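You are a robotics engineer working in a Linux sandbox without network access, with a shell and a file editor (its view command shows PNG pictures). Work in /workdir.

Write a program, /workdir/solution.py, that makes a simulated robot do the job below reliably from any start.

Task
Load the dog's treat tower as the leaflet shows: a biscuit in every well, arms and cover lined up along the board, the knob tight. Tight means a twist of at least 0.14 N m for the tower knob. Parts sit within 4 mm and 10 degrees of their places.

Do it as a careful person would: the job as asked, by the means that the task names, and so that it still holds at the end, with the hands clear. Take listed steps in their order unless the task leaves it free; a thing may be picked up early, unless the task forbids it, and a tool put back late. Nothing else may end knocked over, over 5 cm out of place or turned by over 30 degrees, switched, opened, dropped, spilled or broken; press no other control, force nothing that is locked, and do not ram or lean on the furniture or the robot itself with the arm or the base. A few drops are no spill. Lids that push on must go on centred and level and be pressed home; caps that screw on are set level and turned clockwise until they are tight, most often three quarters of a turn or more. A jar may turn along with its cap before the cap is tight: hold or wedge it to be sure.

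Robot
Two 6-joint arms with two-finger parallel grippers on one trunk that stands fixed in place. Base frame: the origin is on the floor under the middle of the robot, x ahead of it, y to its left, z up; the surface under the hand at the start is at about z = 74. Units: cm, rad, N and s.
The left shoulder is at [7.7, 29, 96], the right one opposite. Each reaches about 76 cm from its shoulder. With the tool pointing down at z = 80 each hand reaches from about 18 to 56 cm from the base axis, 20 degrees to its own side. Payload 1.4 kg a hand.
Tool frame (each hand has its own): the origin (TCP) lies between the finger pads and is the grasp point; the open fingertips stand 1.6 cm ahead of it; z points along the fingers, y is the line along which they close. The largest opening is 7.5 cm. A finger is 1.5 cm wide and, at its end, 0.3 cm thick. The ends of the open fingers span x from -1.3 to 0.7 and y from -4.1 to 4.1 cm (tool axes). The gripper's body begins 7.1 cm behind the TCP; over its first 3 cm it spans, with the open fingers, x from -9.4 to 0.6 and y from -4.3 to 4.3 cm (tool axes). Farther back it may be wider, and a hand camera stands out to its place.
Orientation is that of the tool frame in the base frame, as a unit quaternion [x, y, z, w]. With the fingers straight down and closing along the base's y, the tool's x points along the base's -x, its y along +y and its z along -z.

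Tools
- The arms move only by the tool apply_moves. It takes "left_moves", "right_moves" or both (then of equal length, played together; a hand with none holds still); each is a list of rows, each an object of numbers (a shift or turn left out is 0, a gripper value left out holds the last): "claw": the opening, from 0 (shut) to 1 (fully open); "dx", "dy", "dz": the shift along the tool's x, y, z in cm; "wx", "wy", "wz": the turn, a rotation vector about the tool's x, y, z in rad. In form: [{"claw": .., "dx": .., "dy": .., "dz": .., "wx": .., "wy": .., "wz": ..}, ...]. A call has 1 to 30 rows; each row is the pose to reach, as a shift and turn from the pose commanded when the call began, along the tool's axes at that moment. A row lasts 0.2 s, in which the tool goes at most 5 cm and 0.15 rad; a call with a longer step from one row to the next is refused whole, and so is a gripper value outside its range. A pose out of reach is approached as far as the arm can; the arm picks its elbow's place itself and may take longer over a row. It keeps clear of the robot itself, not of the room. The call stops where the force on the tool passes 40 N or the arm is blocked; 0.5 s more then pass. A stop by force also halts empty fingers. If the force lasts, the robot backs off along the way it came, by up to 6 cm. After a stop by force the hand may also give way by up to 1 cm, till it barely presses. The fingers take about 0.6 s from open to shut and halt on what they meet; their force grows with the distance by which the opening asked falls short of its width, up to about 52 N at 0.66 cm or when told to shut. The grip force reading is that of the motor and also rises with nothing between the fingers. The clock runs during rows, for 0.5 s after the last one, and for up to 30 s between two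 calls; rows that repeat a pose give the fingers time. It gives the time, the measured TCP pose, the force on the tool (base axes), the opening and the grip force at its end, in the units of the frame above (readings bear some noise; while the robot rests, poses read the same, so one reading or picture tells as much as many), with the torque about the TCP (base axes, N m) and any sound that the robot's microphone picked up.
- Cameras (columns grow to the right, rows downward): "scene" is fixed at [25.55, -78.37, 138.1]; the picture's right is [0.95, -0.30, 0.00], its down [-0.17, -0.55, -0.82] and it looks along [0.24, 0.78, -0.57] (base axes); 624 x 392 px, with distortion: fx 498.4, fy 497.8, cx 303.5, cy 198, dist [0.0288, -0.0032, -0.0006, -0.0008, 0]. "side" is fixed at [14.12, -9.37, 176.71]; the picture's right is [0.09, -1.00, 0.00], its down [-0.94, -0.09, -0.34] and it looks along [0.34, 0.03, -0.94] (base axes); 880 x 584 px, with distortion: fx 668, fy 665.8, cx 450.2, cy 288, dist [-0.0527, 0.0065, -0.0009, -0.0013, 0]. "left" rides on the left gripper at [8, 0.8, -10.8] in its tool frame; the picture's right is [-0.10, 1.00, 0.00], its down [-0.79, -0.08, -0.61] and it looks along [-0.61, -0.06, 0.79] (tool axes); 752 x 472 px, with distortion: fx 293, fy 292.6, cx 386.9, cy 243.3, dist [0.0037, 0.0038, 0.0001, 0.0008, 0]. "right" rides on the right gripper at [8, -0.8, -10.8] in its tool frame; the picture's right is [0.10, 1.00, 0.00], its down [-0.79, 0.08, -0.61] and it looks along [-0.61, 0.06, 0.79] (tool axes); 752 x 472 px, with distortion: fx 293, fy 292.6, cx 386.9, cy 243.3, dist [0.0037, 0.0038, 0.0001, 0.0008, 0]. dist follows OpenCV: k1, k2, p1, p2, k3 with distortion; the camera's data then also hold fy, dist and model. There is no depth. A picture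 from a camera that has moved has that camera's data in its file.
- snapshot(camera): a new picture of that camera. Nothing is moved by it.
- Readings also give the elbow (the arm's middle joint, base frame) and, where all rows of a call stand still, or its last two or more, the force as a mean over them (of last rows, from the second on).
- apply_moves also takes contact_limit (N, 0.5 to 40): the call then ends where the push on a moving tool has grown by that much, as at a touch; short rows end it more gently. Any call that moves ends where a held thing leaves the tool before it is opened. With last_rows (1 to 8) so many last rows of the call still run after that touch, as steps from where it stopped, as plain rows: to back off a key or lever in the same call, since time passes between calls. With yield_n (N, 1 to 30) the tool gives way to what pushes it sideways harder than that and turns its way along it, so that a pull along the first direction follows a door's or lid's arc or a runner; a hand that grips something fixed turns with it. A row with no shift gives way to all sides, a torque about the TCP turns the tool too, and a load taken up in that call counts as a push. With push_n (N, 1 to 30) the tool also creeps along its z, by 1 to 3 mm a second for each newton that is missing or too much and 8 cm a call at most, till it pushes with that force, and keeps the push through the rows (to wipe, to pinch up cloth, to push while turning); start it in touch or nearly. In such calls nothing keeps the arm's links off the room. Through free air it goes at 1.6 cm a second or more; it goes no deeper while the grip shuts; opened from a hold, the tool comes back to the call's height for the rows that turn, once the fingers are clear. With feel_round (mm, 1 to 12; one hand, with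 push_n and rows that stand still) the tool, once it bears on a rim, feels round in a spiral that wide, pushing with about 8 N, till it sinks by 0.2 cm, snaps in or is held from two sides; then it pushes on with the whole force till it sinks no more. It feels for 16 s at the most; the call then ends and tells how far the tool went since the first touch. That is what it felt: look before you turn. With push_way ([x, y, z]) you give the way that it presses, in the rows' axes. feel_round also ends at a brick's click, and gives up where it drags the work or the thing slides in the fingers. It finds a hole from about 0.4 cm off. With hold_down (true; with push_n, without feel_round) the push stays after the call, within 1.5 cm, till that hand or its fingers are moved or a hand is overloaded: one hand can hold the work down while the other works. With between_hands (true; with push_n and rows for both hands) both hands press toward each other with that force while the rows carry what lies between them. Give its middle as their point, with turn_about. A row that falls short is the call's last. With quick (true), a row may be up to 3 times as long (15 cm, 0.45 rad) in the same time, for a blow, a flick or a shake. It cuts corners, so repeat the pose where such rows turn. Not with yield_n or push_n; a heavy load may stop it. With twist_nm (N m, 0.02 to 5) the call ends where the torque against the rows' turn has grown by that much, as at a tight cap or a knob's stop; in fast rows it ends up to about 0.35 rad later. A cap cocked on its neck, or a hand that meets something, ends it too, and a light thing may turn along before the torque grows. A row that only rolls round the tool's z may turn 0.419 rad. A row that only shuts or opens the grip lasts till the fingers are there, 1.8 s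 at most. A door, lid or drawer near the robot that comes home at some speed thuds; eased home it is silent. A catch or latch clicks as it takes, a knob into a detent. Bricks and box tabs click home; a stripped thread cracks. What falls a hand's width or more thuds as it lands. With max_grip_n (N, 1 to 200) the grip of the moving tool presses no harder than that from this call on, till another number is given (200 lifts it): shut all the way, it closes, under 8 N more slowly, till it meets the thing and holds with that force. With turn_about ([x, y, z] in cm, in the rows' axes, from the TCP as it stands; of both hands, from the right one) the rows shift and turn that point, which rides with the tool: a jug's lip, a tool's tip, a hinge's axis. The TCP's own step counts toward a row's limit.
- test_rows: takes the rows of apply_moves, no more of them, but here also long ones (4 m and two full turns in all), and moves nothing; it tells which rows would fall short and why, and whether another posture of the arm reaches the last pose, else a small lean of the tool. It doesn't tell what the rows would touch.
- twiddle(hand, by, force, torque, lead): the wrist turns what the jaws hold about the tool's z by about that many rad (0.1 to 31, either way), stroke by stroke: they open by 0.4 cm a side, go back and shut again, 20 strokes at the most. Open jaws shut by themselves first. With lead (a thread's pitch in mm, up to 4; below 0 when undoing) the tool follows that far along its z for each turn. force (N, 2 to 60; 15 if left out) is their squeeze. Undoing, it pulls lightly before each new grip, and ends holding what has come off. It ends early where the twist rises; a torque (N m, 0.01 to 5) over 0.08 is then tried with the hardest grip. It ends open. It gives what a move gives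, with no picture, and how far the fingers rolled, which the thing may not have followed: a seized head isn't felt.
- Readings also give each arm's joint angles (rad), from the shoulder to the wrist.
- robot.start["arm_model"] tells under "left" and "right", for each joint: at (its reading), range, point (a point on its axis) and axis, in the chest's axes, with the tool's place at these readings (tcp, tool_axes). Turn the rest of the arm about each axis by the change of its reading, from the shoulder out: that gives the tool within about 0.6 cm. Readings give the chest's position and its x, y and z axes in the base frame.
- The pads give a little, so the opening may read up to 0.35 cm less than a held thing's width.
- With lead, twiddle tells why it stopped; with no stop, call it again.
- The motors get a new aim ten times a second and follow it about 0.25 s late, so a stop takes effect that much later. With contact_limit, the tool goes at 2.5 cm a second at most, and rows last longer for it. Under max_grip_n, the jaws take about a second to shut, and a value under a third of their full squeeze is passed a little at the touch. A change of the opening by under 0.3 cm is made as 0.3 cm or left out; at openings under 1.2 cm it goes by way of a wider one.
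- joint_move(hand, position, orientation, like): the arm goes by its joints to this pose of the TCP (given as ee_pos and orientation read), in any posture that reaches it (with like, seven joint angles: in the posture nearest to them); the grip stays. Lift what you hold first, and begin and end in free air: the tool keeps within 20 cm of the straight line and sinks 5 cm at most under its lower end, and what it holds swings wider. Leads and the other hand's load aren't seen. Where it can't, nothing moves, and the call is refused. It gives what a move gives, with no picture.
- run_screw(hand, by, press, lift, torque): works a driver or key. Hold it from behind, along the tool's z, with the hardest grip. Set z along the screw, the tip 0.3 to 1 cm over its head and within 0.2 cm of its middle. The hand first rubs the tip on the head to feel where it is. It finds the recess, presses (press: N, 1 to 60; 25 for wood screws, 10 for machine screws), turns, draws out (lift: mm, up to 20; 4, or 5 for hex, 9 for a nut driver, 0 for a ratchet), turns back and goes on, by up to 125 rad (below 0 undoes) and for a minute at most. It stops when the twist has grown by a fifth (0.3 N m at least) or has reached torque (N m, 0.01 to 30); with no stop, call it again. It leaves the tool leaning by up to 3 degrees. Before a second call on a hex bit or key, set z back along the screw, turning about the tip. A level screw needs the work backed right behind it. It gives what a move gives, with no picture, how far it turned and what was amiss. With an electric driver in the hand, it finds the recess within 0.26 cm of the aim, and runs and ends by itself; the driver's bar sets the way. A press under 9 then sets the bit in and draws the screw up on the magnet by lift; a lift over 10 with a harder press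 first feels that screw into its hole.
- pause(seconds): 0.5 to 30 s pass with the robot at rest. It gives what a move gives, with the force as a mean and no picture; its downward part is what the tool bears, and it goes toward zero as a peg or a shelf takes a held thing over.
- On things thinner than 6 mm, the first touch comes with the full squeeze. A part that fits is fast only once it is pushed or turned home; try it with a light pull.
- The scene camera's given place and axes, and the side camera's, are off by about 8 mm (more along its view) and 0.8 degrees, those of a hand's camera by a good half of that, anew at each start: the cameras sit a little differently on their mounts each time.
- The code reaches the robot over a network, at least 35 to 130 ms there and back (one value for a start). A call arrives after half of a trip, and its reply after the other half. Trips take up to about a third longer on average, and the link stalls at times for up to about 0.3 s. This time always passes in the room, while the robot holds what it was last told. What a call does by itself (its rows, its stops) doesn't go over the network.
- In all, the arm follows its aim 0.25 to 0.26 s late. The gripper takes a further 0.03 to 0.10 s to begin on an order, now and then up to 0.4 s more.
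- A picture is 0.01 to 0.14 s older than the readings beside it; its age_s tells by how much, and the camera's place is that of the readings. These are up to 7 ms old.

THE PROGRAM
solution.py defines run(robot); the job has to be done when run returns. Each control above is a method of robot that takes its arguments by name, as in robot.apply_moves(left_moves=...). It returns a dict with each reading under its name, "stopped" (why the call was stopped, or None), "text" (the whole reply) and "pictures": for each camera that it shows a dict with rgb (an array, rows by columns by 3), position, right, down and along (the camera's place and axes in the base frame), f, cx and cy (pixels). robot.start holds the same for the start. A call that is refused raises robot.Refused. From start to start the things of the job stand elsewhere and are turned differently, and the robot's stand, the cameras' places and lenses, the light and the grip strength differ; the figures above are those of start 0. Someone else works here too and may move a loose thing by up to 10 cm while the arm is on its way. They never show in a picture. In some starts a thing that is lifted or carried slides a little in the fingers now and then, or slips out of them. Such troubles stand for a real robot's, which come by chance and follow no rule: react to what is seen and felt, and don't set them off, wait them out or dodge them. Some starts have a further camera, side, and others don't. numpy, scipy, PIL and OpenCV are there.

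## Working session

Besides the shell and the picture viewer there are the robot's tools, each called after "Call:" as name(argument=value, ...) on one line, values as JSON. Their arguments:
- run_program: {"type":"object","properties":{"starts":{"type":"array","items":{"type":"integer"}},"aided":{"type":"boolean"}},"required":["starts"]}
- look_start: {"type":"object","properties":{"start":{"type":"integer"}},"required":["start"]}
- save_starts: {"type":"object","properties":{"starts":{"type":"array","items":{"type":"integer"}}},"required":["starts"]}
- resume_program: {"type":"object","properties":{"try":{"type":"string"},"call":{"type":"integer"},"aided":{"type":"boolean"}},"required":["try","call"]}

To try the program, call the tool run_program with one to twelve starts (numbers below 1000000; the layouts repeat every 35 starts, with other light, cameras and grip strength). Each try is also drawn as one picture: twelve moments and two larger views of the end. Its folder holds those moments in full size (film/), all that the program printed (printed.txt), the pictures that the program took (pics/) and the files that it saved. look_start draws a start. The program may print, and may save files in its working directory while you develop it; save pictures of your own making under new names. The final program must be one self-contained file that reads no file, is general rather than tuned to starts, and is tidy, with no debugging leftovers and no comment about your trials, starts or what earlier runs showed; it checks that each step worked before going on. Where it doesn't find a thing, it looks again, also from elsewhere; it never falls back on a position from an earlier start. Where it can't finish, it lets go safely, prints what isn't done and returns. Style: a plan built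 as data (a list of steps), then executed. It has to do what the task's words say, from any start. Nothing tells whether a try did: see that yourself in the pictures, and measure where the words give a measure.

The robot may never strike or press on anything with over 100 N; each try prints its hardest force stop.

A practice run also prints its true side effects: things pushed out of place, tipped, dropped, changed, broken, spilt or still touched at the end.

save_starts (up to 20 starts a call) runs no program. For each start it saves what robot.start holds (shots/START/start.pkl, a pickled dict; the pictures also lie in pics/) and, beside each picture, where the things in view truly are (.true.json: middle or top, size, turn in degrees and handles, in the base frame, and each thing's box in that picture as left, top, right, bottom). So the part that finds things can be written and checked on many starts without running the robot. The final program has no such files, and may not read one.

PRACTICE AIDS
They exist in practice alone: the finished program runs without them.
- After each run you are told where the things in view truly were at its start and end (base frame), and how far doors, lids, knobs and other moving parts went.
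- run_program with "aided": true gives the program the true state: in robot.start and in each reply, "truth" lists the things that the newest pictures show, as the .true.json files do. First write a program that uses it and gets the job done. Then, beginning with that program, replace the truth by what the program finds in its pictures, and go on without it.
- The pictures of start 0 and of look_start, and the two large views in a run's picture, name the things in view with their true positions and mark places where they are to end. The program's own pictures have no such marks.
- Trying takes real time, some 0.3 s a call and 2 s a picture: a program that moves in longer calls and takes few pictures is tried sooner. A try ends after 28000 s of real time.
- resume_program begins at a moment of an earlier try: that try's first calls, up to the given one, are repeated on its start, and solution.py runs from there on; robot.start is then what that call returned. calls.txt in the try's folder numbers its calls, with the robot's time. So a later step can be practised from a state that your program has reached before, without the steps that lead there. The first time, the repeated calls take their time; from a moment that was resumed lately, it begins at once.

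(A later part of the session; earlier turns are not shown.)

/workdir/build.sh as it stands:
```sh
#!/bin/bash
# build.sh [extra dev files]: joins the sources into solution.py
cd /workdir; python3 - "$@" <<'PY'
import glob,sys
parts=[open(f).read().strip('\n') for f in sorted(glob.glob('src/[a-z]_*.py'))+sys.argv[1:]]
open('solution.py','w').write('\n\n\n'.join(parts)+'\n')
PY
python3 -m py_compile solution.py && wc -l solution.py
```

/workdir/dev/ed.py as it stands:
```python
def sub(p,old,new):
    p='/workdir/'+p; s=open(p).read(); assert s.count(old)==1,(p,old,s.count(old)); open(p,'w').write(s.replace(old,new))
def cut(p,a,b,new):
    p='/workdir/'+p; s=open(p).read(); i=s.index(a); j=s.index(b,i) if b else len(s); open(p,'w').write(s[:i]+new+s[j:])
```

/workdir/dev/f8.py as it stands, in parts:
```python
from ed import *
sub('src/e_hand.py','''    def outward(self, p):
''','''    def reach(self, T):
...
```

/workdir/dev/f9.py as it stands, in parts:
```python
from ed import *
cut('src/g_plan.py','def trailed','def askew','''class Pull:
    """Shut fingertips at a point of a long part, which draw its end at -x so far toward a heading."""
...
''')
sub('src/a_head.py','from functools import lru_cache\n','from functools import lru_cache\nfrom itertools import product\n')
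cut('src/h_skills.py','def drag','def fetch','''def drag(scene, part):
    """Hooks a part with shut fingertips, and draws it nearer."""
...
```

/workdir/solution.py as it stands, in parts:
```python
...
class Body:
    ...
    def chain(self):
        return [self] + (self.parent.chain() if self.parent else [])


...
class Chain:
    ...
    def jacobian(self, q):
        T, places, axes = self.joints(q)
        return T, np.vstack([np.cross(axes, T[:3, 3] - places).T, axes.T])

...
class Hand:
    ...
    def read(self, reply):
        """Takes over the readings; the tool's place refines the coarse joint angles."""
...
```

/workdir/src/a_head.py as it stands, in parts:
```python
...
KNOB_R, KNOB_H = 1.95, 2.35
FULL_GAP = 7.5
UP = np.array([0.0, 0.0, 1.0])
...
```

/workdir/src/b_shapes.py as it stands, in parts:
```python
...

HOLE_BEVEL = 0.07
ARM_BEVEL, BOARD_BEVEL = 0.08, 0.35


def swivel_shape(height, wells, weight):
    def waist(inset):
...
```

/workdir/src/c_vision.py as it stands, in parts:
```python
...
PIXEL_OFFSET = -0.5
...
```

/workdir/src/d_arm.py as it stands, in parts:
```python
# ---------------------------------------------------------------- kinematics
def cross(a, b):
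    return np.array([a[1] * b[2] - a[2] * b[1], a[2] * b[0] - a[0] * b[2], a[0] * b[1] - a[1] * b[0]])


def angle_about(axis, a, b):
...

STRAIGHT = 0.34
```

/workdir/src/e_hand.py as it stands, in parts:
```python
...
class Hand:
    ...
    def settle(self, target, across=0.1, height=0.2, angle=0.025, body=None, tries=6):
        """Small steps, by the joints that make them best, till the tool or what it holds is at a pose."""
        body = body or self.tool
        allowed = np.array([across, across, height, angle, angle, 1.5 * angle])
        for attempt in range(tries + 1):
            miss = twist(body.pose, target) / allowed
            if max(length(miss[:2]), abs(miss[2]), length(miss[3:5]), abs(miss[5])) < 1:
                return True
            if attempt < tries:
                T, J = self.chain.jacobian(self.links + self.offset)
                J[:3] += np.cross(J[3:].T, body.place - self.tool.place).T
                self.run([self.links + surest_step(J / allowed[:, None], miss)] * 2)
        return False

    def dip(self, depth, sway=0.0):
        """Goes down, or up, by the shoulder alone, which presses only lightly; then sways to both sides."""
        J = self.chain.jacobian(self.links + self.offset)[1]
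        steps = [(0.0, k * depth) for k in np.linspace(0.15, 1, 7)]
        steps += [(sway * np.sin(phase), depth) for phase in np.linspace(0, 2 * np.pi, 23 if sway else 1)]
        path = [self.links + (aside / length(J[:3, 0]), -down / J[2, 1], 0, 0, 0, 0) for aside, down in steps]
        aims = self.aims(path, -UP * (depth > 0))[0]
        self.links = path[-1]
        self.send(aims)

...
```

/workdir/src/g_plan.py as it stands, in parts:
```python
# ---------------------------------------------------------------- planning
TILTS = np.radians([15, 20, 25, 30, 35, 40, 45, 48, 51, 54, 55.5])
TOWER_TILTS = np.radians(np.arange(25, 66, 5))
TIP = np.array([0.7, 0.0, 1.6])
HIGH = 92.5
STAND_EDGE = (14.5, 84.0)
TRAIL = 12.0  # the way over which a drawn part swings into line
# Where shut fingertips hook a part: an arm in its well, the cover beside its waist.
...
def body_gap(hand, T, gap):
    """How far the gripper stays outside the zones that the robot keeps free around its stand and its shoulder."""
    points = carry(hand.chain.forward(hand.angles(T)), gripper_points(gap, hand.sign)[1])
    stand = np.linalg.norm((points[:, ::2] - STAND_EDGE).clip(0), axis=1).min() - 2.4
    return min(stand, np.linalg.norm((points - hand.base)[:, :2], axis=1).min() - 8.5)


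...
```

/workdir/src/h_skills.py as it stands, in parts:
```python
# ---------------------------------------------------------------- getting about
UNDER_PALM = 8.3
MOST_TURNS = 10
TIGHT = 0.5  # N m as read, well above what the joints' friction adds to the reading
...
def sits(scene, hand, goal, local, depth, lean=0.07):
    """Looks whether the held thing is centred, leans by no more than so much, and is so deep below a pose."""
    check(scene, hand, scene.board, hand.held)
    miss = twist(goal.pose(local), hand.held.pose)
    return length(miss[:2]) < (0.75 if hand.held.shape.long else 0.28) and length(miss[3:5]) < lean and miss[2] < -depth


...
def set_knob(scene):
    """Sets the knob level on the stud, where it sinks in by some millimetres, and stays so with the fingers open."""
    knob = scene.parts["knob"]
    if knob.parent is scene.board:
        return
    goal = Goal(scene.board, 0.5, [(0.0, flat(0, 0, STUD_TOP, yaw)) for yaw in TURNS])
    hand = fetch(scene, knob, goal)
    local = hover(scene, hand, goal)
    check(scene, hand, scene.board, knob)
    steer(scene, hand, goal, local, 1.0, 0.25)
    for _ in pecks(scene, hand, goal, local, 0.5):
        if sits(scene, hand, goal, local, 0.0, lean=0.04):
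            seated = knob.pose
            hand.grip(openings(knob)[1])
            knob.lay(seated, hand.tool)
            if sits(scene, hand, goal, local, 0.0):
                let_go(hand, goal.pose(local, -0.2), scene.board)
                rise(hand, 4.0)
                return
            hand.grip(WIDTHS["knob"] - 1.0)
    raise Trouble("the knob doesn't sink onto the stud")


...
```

```bash
cd /workdir && sed -n 1,95p src/b_shapes.py; cat src/c_vision.py
```

```text
# ---------------------------------------------------------------- shapes
class Solid:
    """A convex body: its faces, and points along its edges that may lie on its outline."""

    def __init__(self, corners, spacing=0.45):
        self.corners = corners = np.asarray(corners, float)
        hull = ConvexHull(corners)
        self.planes = np.unique(hull.equations.round(6), axis=0)
        self.uppers = self.planes[self.planes[:, 2] > -0.01]
        self.middle = (corners.min(0) + corners.max(0)) / 2
        self.radius = np.linalg.norm(corners - self.middle, axis=1).max()
        rows = []
        for face, others in enumerate(hull.neighbors):
            for k, other in enumerate(others):
                one, two = hull.equations[face], hull.equations[other]
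                if other > face and one[:3] @ two[:3] < 0.99999:
                    a, b = corners[np.delete(hull.simplices[face], k)]
                    n = int(np.ceil(length(b - a) / spacing))
                    rows += [np.r_[a + (b - a) * (i + 0.5) / n, (b - a) / n, one[:3], two[:3]] for i in range(n)]
        self.points, self.steps, self.face_a, self.face_b = np.split(np.array(rows), 4, axis=1)

    def outline(self, eye, gloss):
        """Points, edge steps and outward directions of the outline as seen from eye, without a top that mirrors."""
        sight = eye - self.points
        sight /= np.linalg.norm(sight, axis=1)[:, None]
        one, two = ((sight * face).sum(1) > gloss * (face[:, 2] > 0.99) for face in (self.face_a, self.face_b))
        on = one != two
        return self.points[on], self.steps[on], (self.face_a + self.face_b)[on]

    def entry(self, eye, points, grow=0.0):
        """Where each ray from eye enters the body (1 is at its point; inf is a miss)."""
        rays = points - eye
        out = np.full(len(points), np.inf)
        near = (np.linalg.norm(np.cross(rays, self.middle - eye), axis=1)
                < (self.radius + 2 * grow + 0.1) * np.linalg.norm(rays, axis=1))
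        if near.any():
            room = grow - self.planes[:, 3] - self.planes[:, :3] @ eye
            rate = rays[near] @ self.planes[:, :3].T
            rate[np.abs(rate) < 1e-9] = 1e-9
            at = room / rate
            first = np.where(rate < 0, at, 0).max(1)
            last = np.where(rate > 0, at, np.inf).min(1)
            out[near] = np.where(first < last, first, np.inf)
        return out


def circle(radius, sides=32, x=0.0):
    a = np.arange(sides) * 2 * np.pi / sides
    return np.c_[x + radius * np.cos(a), radius * np.sin(a)]


def rounded_rectangle(half_x, half_y, corner):
    a = np.linspace(0, np.pi / 2, 7)
    quarter = np.c_[half_x - corner + corner * np.cos(a), half_y - corner + corner * np.sin(a)]
    return np.vstack([quarter * (i, j) for i in (1, -1) for j in (1, -1)])


def prism(outline, low, high, bevel):
    """An upright prism with bevelled rims; outline(inset) gives its corners."""
    rings = [(bevel, low), (0, low + bevel), (0, high - bevel), (bevel, high)]
    return Solid(np.vstack([np.c_[outline(i), np.full(len(outline(i)), z)] for i, z in rings]))


def box(xs, ys, zs):
    return Solid([(x, y, z) for x in xs for y in ys for z in zs], spacing=2.0)


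class Shape:
    """Convex bodies, round holes (x, radius) in the top, the weight (N), and the slope below which the top mirrors."""

    def __init__(self, solids, height, holes=(), weight=0.0, gloss=0.0):
        self.solids, self.height, self.holes, self.weight, self.gloss = solids, height, holes, weight, gloss
        self.long = max(np.abs(solid.corners[:, 0]).max() for solid in solids) > 5

    def open_to(self, eye, points):
        """Which points are seen through a hole in the top face."""
        out = np.zeros(len(points), bool)
        for x, radius in self.holes if eye[2] > self.height + 1 else ():
            through = eye + (points - eye) * (self.height - eye[2]) / np.minimum(points[:, 2:] - eye[2], -0.1)
            out |= ((np.hypot(through[:, 0] - x, through[:, 1]) < radius - 0.05)
                    & (np.hypot(points[:, 0] - x, points[:, 1]) < radius))
        return out

    def hole_rims(self, eye):
        """Points, edge steps and directions into the hole, for what shows of each dark opening."""
        for x, radius in self.holes if eye[2] > self.height + 1 else ():
            centre = np.array([x, 0, 0])
            way = np.c_[circle(1.0, 24), np.zeros(24)]
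            rings = [(radius + HOLE_BEVEL, self.height), (radius, self.height - HOLE_BEVEL)]
            for (r, z), (r_other, z_other) in (rings, rings[::-1]):
                points = centre + way * r + UP * z
                through = eye + (points - eye) * (z_other - eye[2]) / (z - eye[2])
                on = np.linalg.norm((through - centre)[:, :2], axis=1) < r_other
                yield points[on], np.cross(UP, way[on]) * r * np.pi / 12, -way[on]

# ---------------------------------------------------------------- vision
class Body:
    """A pose, given in its parent's frame; how much of its outline the last fit saw, and what share of that fitted."""

    def __init__(self, name, local, shape=None, colour=None, parent=None):
        self.name, self.local, self.shape, self.colour, self.parent = name, local, shape, colour, parent
        self.seen = self.support = 0.0

    @property
    def pose(self):
        return self.local if self.parent is None else self.parent.pose @ self.local

    @property
    def place(self):
        return self.pose[:3, 3]

    def chain(self):
        return [self] + (self.parent.chain() if self.parent else [])


# Hue and its spread (degrees), and the range of saturation, of each colour.
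COLOURS = {"blue": (215, 22, 0.25, 1.0), "green": (115, 32, 0.22, 1.0), "yellow": (47, 9, 0.63, 1.0),
           "white": (40, 40, 0.0, 0.42), "red": (5, 13, 0.5, 1.0), "biscuit": (28, 7, 0.5, 0.85),
           "wood": (33, 8, 0.42, 0.78), "teal": (175, 60, 0.12, 1.0)}
GREY = np.array([1.04, 1.03, 0.93])  # the tint of greys under the warm light for which these colours hold
GLOSSY = ("blue", "green", "yellow")  # seen at a low angle, these tops mirror the room, so their edges count less


def colour_cast(rgb):
    """How a camera tints its pictures, judged by what is nearly grey in one."""
    pixels = rgb.reshape(-1, 3) + 1.0
    greys = pixels[(np.ptp(pixels, axis=1) < 0.42 * pixels.max(1)) & (pixels.max(1) < 250)]
    return (greys / greys.mean(1)[:, None]).mean(0) / GREY


def likeness(rgb, colour):
    """How well each colour fits a named one, from 0 to 1."""
    hsv = cv2.cvtColor(np.ascontiguousarray(rgb, np.float32).reshape(1, -1, 3), cv2.COLOR_RGB2HSV)
    hue, saturation, value = np.moveaxis(hsv.reshape(rgb.shape), -1, 0)
    if colour == "dark":
        return np.clip((0.6 - value) / 0.15, 0, 1) * np.clip((1.1 - saturation) / 0.6, 0, 1)
    if colour == "steel":
        return np.clip((0.65 - saturation) / 0.3, 0.1, 1)
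    middle, spread, low, high = COLOURS[colour]
    off = np.maximum(low - saturation, saturation - high).clip(0) / 0.08
    tint = np.abs(wrap(hue - middle, 360)) / spread * (np.clip((saturation - 0.1) / 0.3, 0, 1) if low == 0 else 1)
    return np.exp(-0.5 * tint ** 4 - 0.5 * off ** 2) * np.clip(value / 0.08, 0, 1)


class View:
    """A picture, the camera that took it, and the parts of its hand that are in the way."""

    def __init__(self, picture, camera, blockers=()):
        self.rgb = cv2.GaussianBlur((picture["rgb"] / (255 * picture["cast"])).astype(np.float32), (0, 0), 0.7)
        self.focus = np.array([picture["f"], picture.get("fy", picture["f"])])
        self.centre = np.array([picture["cx"], picture["cy"]]) + PIXEL_OFFSET
        self.dist = picture.get("dist", np.zeros(5))
        self.size = np.array(self.rgb.shape[1::-1])
        self.camera, self.blockers, self.likeness = camera, list(blockers), {}

    def project(self, points):
        """Pixels of points in the base frame, and whether they lie in the picture."""
        q = carry(inverse(self.camera.pose), points)
        x, y = (q[:, :2] / np.maximum(q[:, 2:], 0.1)).clip(-2, 2).T
        k1, k2, p1, p2, k3 = self.dist
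        r = x * x + y * y
        radial = 1 + r * (k1 + r * (k2 + r * k3))
        pixels = np.c_[x * radial + 2 * p1 * x * y + p2 * (r + 2 * x * x),
                       y * radial + p1 * (r + 2 * y * y) + 2 * p2 * x * y] * self.focus + self.centre
        return pixels, (q[:, 2] > 1.5) & (pixels > 3).all(1) & (pixels < self.size - 4).all(1)

    def slopes(self, points):
        """How the pixels change with the points: one 2 x 3 matrix each."""
        R = self.camera.pose[:3, :3]
        q = (points - self.camera.place) @ R
        S = np.zeros((len(q), 2, 3))
        S[:, 0, 0] = S[:, 1, 1] = 1
        S[:, :, 2] = -q[:, :2] / q[:, 2:]
        return (S * self.focus[:, None] / q[:, 2, None, None]) @ R.T

    def colours(self, pixels):
        pixels = pixels.astype(np.float32)
        return cv2.remap(self.rgb, pixels[..., 0], pixels[..., 1], cv2.INTER_LINEAR, borderMode=cv2.BORDER_REPLICATE)

    def hidden(self, points, bodies, grow=0.0):
        """Which points have one of the bodies in front of them."""
        out = np.zeros(len(points), bool)
        for body in bodies:
            back = inverse(body.pose)
            eye, local = carry(back, self.camera.place), carry(back, points)
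            behind = np.zeros(len(points), bool)
            for solid in body.shape.solids:
                behind |= solid.entry(eye, local, grow if body.colour in ("dark", None) else -0.03) < 0.995
            out |= behind & ~body.shape.open_to(eye, local)
        return out

    def covered(self, bodies, grow):
        """A mask of the pixels that show one of the bodies."""
        mask = np.zeros(self.rgb.shape[:2], np.uint8)
        for body in bodies:
            for solid in body.shape.solids:
                points = carry(body.pose, solid.points)
                points = points[carry(inverse(self.camera.pose), points)[:, 2] > 1]
                if len(points) > 2:
                    cv2.fillConvexPoly(mask, cv2.convexHull(self.project(points)[0].astype(np.int32)), 1)
        return cv2.dilate(mask, np.ones((2 * grow + 1,) * 2, np.uint8))


PIXEL_OFFSET = -0.5


def camera_pose(picture):
    axes = np.c_[picture["right"], picture["down"], picture["along"]]
    return pose(picture["position"], Rotation.from_matrix(axes).as_matrix())


class Edges:
    """The visible outline of one body in one view, and the picture's edges across it."""
    STEP = 0.5

    def __init__(self, view, body, others, reach):
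        self.view, self.body = view, body
        T = body.pose
        eye = carry(inverse(T), view.camera.place)
        groups = []
        for solid in body.shape.solids:
            points, steps, outward = solid.outline(eye, body.shape.gloss)
            free = np.ones(len(points), bool)
            for other in body.shape.solids:
                if other is not solid:
                    free &= np.isinf(other.entry(eye, points, -0.005))
            groups.append(np.c_[points, steps, outward, np.zeros(len(points))][free])
        groups += [np.c_[np.hstack(rim), np.ones(len(rim[0]))] for rim in body.shape.hole_rims(eye)]
        rows = np.vstack(groups)
        rows = rows[view.project(carry(T, rows[:, :3]))[1]]
        rows = rows[~view.hidden(carry(T, rows[:, :3]), others, 0.12)]
        self.points, self.rim = rows[:, :3], rows[:, 9] > 0
        self.count = len(rows)
        if self.count:
            world = carry(T, self.points)
            S = view.slopes(world)
            along = np.einsum("nij,nj->ni", S, rows[:, 3:6] @ T[:3, :3].T)
            size = np.linalg.norm(along, axis=1) + 1e-9
            normal = np.c_[along[:, 1], -along[:, 0]] / size[:, None]
            outward = np.einsum("nij,nj->ni", S, rows[:, 6:9] @ T[:3, :3].T)
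            self.normal = normal * np.where((normal * outward).sum(1) < 0, -1, 1)[:, None]
            slope = (eye[2] - self.points[:, 2]) / np.linalg.norm(eye - self.points, axis=1)
            grazed = (np.abs(self.points[:, 2] - body.shape.height) < 0.1) & (slope > 0) & (body.colour in GLOSSY)
            self.weight = np.minimum(size, 6.0) / 6.0 * np.where(grazed, np.clip(slope / 0.35, 0.3, 1), 1)
            self.origin = view.project(world)[0]
            self.offsets = np.arange(-reach, reach + 0.1, self.STEP)
            self.score = self.edge_score(reach)

    def edge_score(self, reach):
        """Along each normal: how much the picture looks like the body's edge, and where that edge lies."""
        pad = 6
        along = np.arange(-reach - pad * self.STEP, reach + pad * self.STEP + 0.1, self.STEP)
        rgb = self.view.colours(self.origin[:, None] + self.normal[:, None] * along[None, :, None])
        like = likeness(rgb, self.body.colour)
        n = len(self.offsets)

        def at(values, k):
            return values[:, pad + k:pad + k + n]

        level = np.maximum(at(rgb, -4), at(rgb, 4)).max(2) + 0.05
        change = np.linalg.norm(at(rgb, 1) - at(rgb, -1), axis=2)
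        contrast = np.linalg.norm(at(rgb, 3) - at(rgb, -3), axis=2) / level
        darker = (at(rgb, -4) - at(rgb, 4)).max(2) / level
        inside, outside = at(like, -5), at(like, 5)
        if self.body.colour == "blue":  # in the light that the board throws back, it turns dull
            inside = np.maximum(inside, 0.7 * likeness(at(rgb, -5), "teal"))
        if self.body.colour in ("dark", "white"):
            sign = -1 if self.body.colour == "dark" else 1
            outside = outside * np.clip(1 - sign * (at(rgb, -5) - at(rgb, 5)).mean(2) / level / 0.2, 0, 1)
        kind = np.where(self.rim[:, None], np.clip(darker / 0.2, 0, 1) * (0.3 + 0.7 * inside),
                        (0.05 + 0.95 * inside) * (1 - 0.8 * outside))
        before, after = np.roll(change, 1, 1), np.roll(change, -1, 1)
        peak = (change >= before) & (change > after)
        peak[:, [0, -1]] = False
        bend = np.minimum(before - 2 * change + after, -1e-9)
        self.where = self.offsets + self.STEP * (0.5 * (before - after) / bend).clip(-0.5, 0.5)
        return peak * kind * np.clip((contrast - 0.03) / 0.15, 0, 1)

    def misses(self, width):
        """For each point: how far its likeliest edge lies, and how much that edge counts."""
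        world = carry(self.body.pose, self.points)
        moved = ((self.view.project(world)[0] - self.origin) * self.normal).sum(1)
        apart = self.where - moved[:, None]
        worth = self.score / (1 + (apart / width) ** 2) ** 2
        best = worth.argmax(1)
        rows = np.arange(self.count)
        return world, apart[rows, best], worth[rows, best] * self.weight


def outlines(shown, blockers, reach):
    found = [Edges(view, body, [b for b in {*bodies, *blockers, *view.blockers} if b is not body], reach)
             for view, bodies in shown.items() for body in bodies]
    return [edges for edges in found if edges.count >= 4]


def fit(shown, doubts, blockers=(), reach=17):
    """Lays the bodies that each view shows on its edges, by moving each doubted pose along its own six axes."""
    nodes = list(doubts)
    slot = {node: slice(6 * i, 6 * i + 6) for i, node in enumerate(nodes)}
    start = [node.local for node in nodes]
    stiffness = np.concatenate([np.maximum(doubts[node], 1e-5) ** -2.0 for node in nodes])
    for stage, widths in ((reach, np.array([12, 9, 7, 5]) * reach / 18), (9, (5, 4, 3, 2.2)), (4, (2, 1.5, 1.2, 1.2))):
        sets = outlines(shown, blockers, stage)
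        for width in widths:
            H = np.diag(stiffness)
            away = [inverse(a) @ node.local for a, node in zip(start, nodes)]
            g = -stiffness * np.concatenate([np.r_[d[:3, 3], turn_vector(d[:3, :3])] for d in away])
            for e in sets:
                world, miss, weight = e.misses(width)
                pull = np.einsum("ni,nij->nj", e.normal, e.view.slopes(world))
                J = np.zeros((e.count, len(g)))
                for sign, chain in ((1, e.body.chain()), (-1, e.view.camera.chain())):
                    for node in slot.keys() & chain:
                        R, levers = node.pose[:3, :3], world - node.place
                        J[:, slot[node]] += sign * np.c_[pull @ R, np.cross(levers, pull) @ R]
                weight = weight / (0.7 * width) ** 2
                H += J.T @ (J * weight[:, None])
                g += J.T @ (miss * weight)
            step = np.linalg.solve(H, g)
            for node in nodes:
                s = step[slot[node]]
                node.local = node.local @ pose(s[:3], turn(s[3:]))
    for body in {body for group in shown.values() for body in group}:
        own = [e for e in sets if e.body is body]
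        body.seen = sum(e.weight.sum() for e in own)
        body.support = sum(e.misses(2.0)[2].sum() for e in own) / (body.seen + 1e-9)
    return sets


def merit(bodies):
    """The share of several bodies' outlines that fitted."""
    return sum(body.support * body.seen for body in bodies) / (sum(body.seen for body in bodies) + 1e-9)


# The table as a grid of cells, for searches and for heights.
CELL, CORNER, CELLS = 0.4, np.array([10.0, -68.0]), (210, 340)
GRID = np.c_[np.indices(CELLS).reshape(2, -1).T * CELL + CORNER, np.zeros(CELLS[0] * CELLS[1])]


def footprint(shape, yaw, grow):
    """The cells, around a middle one, that a shape stands on."""
    half = int((max(np.abs(solid.corners[:, :2]).max() for solid in shape.solids) * 1.2 + 2) / CELL)
    mask = np.zeros((2 * half + 1,) * 2, np.uint8)
    for solid in shape.solids:
        corners = carry(flat(0, 0, 0, yaw), solid.corners)[:, 1::-1] / CELL + half
        cv2.fillConvexPoly(mask, cv2.convexHull((corners * 16).astype(np.int32)), 1, shift=4)
    change = cv2.dilate if grow > 0 else cv2.erode
    return change(mask, disc(abs(grow))).astype(np.float32)


def disc(cells):
    return cv2.getStructuringElement(cv2.MORPH_ELLIPSE, (2 * cells + 1,) * 2)


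def sightings(view, body, blockers, count, floor=TABLE):
    """The likeliest poses, with their scores, at which a thing of this shape and colour lies in a view."""
    if body.colour not in view.likeness:
        view.likeness[body.colour] = likeness(view.rgb, body.colour)
    like, shown = view.likeness[body.colour], 1 - view.covered([*blockers, *view.blockers], 3)
    filled, valid = np.ones(len(GRID), np.float32), np.ones(len(GRID), np.float32)
    for z in (0.25, body.shape.height - 0.15):
        pixels, inside = view.project(GRID + UP * (floor + z))
        at = tuple(np.where(inside[:, None], pixels + 0.5, 0).astype(int).T[::-1])
        valid *= inside * shown[at]
        value = like[at]
        if body.colour == "white" and valid.any():
            light = view.rgb.max(2)[at]
            value = value * np.clip((light / np.median(light[valid > 0]) - 1.12) / 0.2, 0, 1)
        filled = np.minimum(filled, value)
    filled, valid = (filled * valid).reshape(CELLS).astype(np.float32), valid.reshape(CELLS)
    yaws = np.radians(np.arange(0, 180, 6)) if body.shape.long else [0.0]
    scores = []
    for yaw in yaws:
        inner = footprint(body.shape, yaw, -1)
        ring = footprint(body.shape, yaw, 4) - footprint(body.shape, yaw, 1)
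        scores.append(cv2.filter2D(filled + 0.25 * (1 - valid), -1, inner / inner.sum())
                      - 1.5 * cv2.filter2D(filled, -1, ring / ring.sum()))
    best, which = np.max(scores, 0), np.argmax(scores, 0).ravel()
    peaks = np.flatnonzero((best >= cv2.dilate(best, disc(6))) & (best > 0.35))
    peaks = peaks[np.argsort(-best.ravel()[peaks])[:count]]
    return [(flat(*GRID[i, :2], floor, yaws[which[i]]), float(best.ravel()[i])) for i in peaks]
```

```bash
cd /workdir && cp -r src src_old11 && cd dev && python3 - <<'E'
from ed import *
sub('src/g_plan.py',"TILTS = np.radians([15, 20,","TILTS = np.radians([10, 15, 20,")
sub('src/g_plan.py','''    """How far the gripper stays outside the zones that the robot keeps free around its stand and its shoulder."""''','''    """How far the gripper stays outside the zones to be kept free around the robot's stand and its shoulder."""''')
sub('src/g_plan.py',"axis=1).min() - 2.4","axis=1).min() - 3.1")
sub('src/g_plan.py',"axis=1).min() - 8.5)","axis=1).min() - 9.0)")
sub('src/g_plan.py','''TIP = np.array([0.7, 0.0, 1.6])
HIGH = 92.5
STAND_EDGE = (14.5, 84.0)
''','''TIP = np.array([0.7, 0.0, 1.6])  # the fingertips' lowest corner, in the tool's frame
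HIGH = 92.5  # the height for carrying
STAND_EDGE = (14.5, 84.0)  # x and z of the front edge of the robot's stand
''')
sub('src/h_skills.py',"        if sits(scene, hand, goal, local, 0.0, lean=0.04):","        if sits(scene, hand, goal, local, 0.0, lean=0.04) or sits(scene, hand, goal, local, 0.1):")
sub('src/d_arm.py','''


STRAIGHT = 0.34
''','\n')
sub('src/d_arm.py','''kinematics
def cross''','''kinematics
STRAIGHT = 0.34  # the elbow's angle in a stretched arm


def cross''')
sub('src/c_vision.py','''PIXEL_OFFSET = -0.5


''','')
sub('src/c_vision.py','''picture["cy"]]) + PIXEL_OFFSET''','''picture["cy"]]) - 0.5''')
sub('src/c_vision.py',"for searches and for heights.","for searches.")
sub('src/b_shapes.py','''HOLE_BEVEL = 0.07
ARM_BEVEL, BOARD_BEVEL = 0.08, 0.35


''','')
sub('src/a_head.py','''FULL_GAP = 7.5''','''HOLE_BEVEL, ARM_BEVEL, BOARD_BEVEL = 0.07, 0.08, 0.35
FULL_GAP = 7.5''')
E
cd .. && ./build.sh && python3 - <<'E'
import ast,re,collections
src=open('/workdir/solution.py').read(); t=ast.parse(src)
words=collections.Counter(re.findall(r'\w+',re.sub(r'""".*?"""|#.*','',src)))
names=set()
for n in ast.walk(t):
    if isinstance(n,(ast.FunctionDef,ast.ClassDef)): names.add(n.name)
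    if isinstance(n,ast.Name) and isinstance(n.ctx,ast.Store): names.add(n.id)
    if isinstance(n,ast.Attribute) and isinstance(n.ctx,ast.Store): names.add(n.attr)
    if isinstance(n,ast.arg): names.add(n.arg)
print([n for n in names if words[n]<2])
loads={n.attr for n in ast.walk(t) if isinstance(n,ast.Attribute) and isinstance(n.ctx,ast.Load)}
print({n.attr for n in ast.walk(t) if isinstance(n,ast.Attribute) and isinstance(n.ctx,ast.Store)}-loads)
for f in ast.walk(t):
    if isinstance(f,ast.FunctionDef):
        st={n.id for n in ast.walk(f) if isinstance(n,ast.Name) and isinstance(n.ctx,ast.Store)}|{a.arg for a in f.args.args}
        ld={n.id for n in ast.walk(f) if isinstance(n,ast.Name) and isinstance(n.ctx,ast.Load)}
        if st-ld-{'_','self'}: print(f.name,st-ld-{'_','self'})
print(max(map(len,src.split('\n'))))
E
grep -n "#" solution.py | grep -v "# -----" | cut -c1-170
```

```text
1896 solution.py
[]
set()
settle {'T'}
127
206:# A finger's sections: z, far x, near x, and its inner and outer face from the pad's plane.
256:# Hue and its spread (degrees), and the range of saturation, of each colour.
260:GREY = np.array([1.04, 1.03, 0.93])  # the tint of greys under the warm light for which these colours hold
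261:GLOSSY = ("blue", "green", "yellow")  # seen at a low angle, these tops mirror the room, so their edges count less
402:        if self.body.colour == "blue":  # in the light that the board throws back, it turns dull
472:# The table as a grid of cells, for searches.
522:STRAIGHT = 0.34  # the elbow's angle in a stretched arm
599:# For each joint: stiffness (N cm/rad), half the band in which friction holds it, how far it sags,
600:# half its backlash, and the scatter of a small step (rad).
606:LEAD = {1: FRICTION - SAG, -1: -FRICTION - SAG}  # how far the aim has to be ahead of a joint, either way
854:# Places for the left hand (the right one mirrors them): x, y, z, heading and tilt in degrees, opening.
863:PLAIN = 0.27  # the share of its outline that has to fit for a thing to count as seen
1154:TIP = np.array([0.7, 0.0, 1.6])  # the fingertips' lowest corner, in the tool's frame
1155:HIGH = 92.5  # the height for carrying
1156:STAND_EDGE = (14.5, 84.0)  # x and z of the front edge of the robot's stand
1157:TRAIL = 12.0  # the way over which a drawn part swings into line
1158:# Where shut fingertips hook a part: an arm in its well, the cover beside its waist.
1161:# For each kind of thing: the fingertips' height above its foot, and the tilt (degrees) that suits it.
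1404:TIGHT = 0.5  # N m as read, well above what the joints' friction adds to the reading
1405:NUDGES = (0.05, 0.2, -0.1, 0.05, 0.33, -0.23)  # where to try for a hole, as a picture may misjudge its distance
1885:                hand.adrift |= not hand.held  # a stop changes the idle hand's command as well
```

```bash
cd /workdir/dev && python3 - <<'E'
from ed import *
sub('src/e_hand.py',"                T, J = self.chain.jacobian(self.links + self.offset)\n","                J = self.chain.jacobian(self.links + self.offset)[1]\n")
sub('src/h_skills.py',"UNDER_PALM = 8.3\n","UNDER_PALM = 8.3  # how much of the post fits between a held part's foot and the palm\n")
E
cd .. && ./build.sh && grep -n "open(\|pickle\|truth" solution.py
```

```text
1896 solution.py
```

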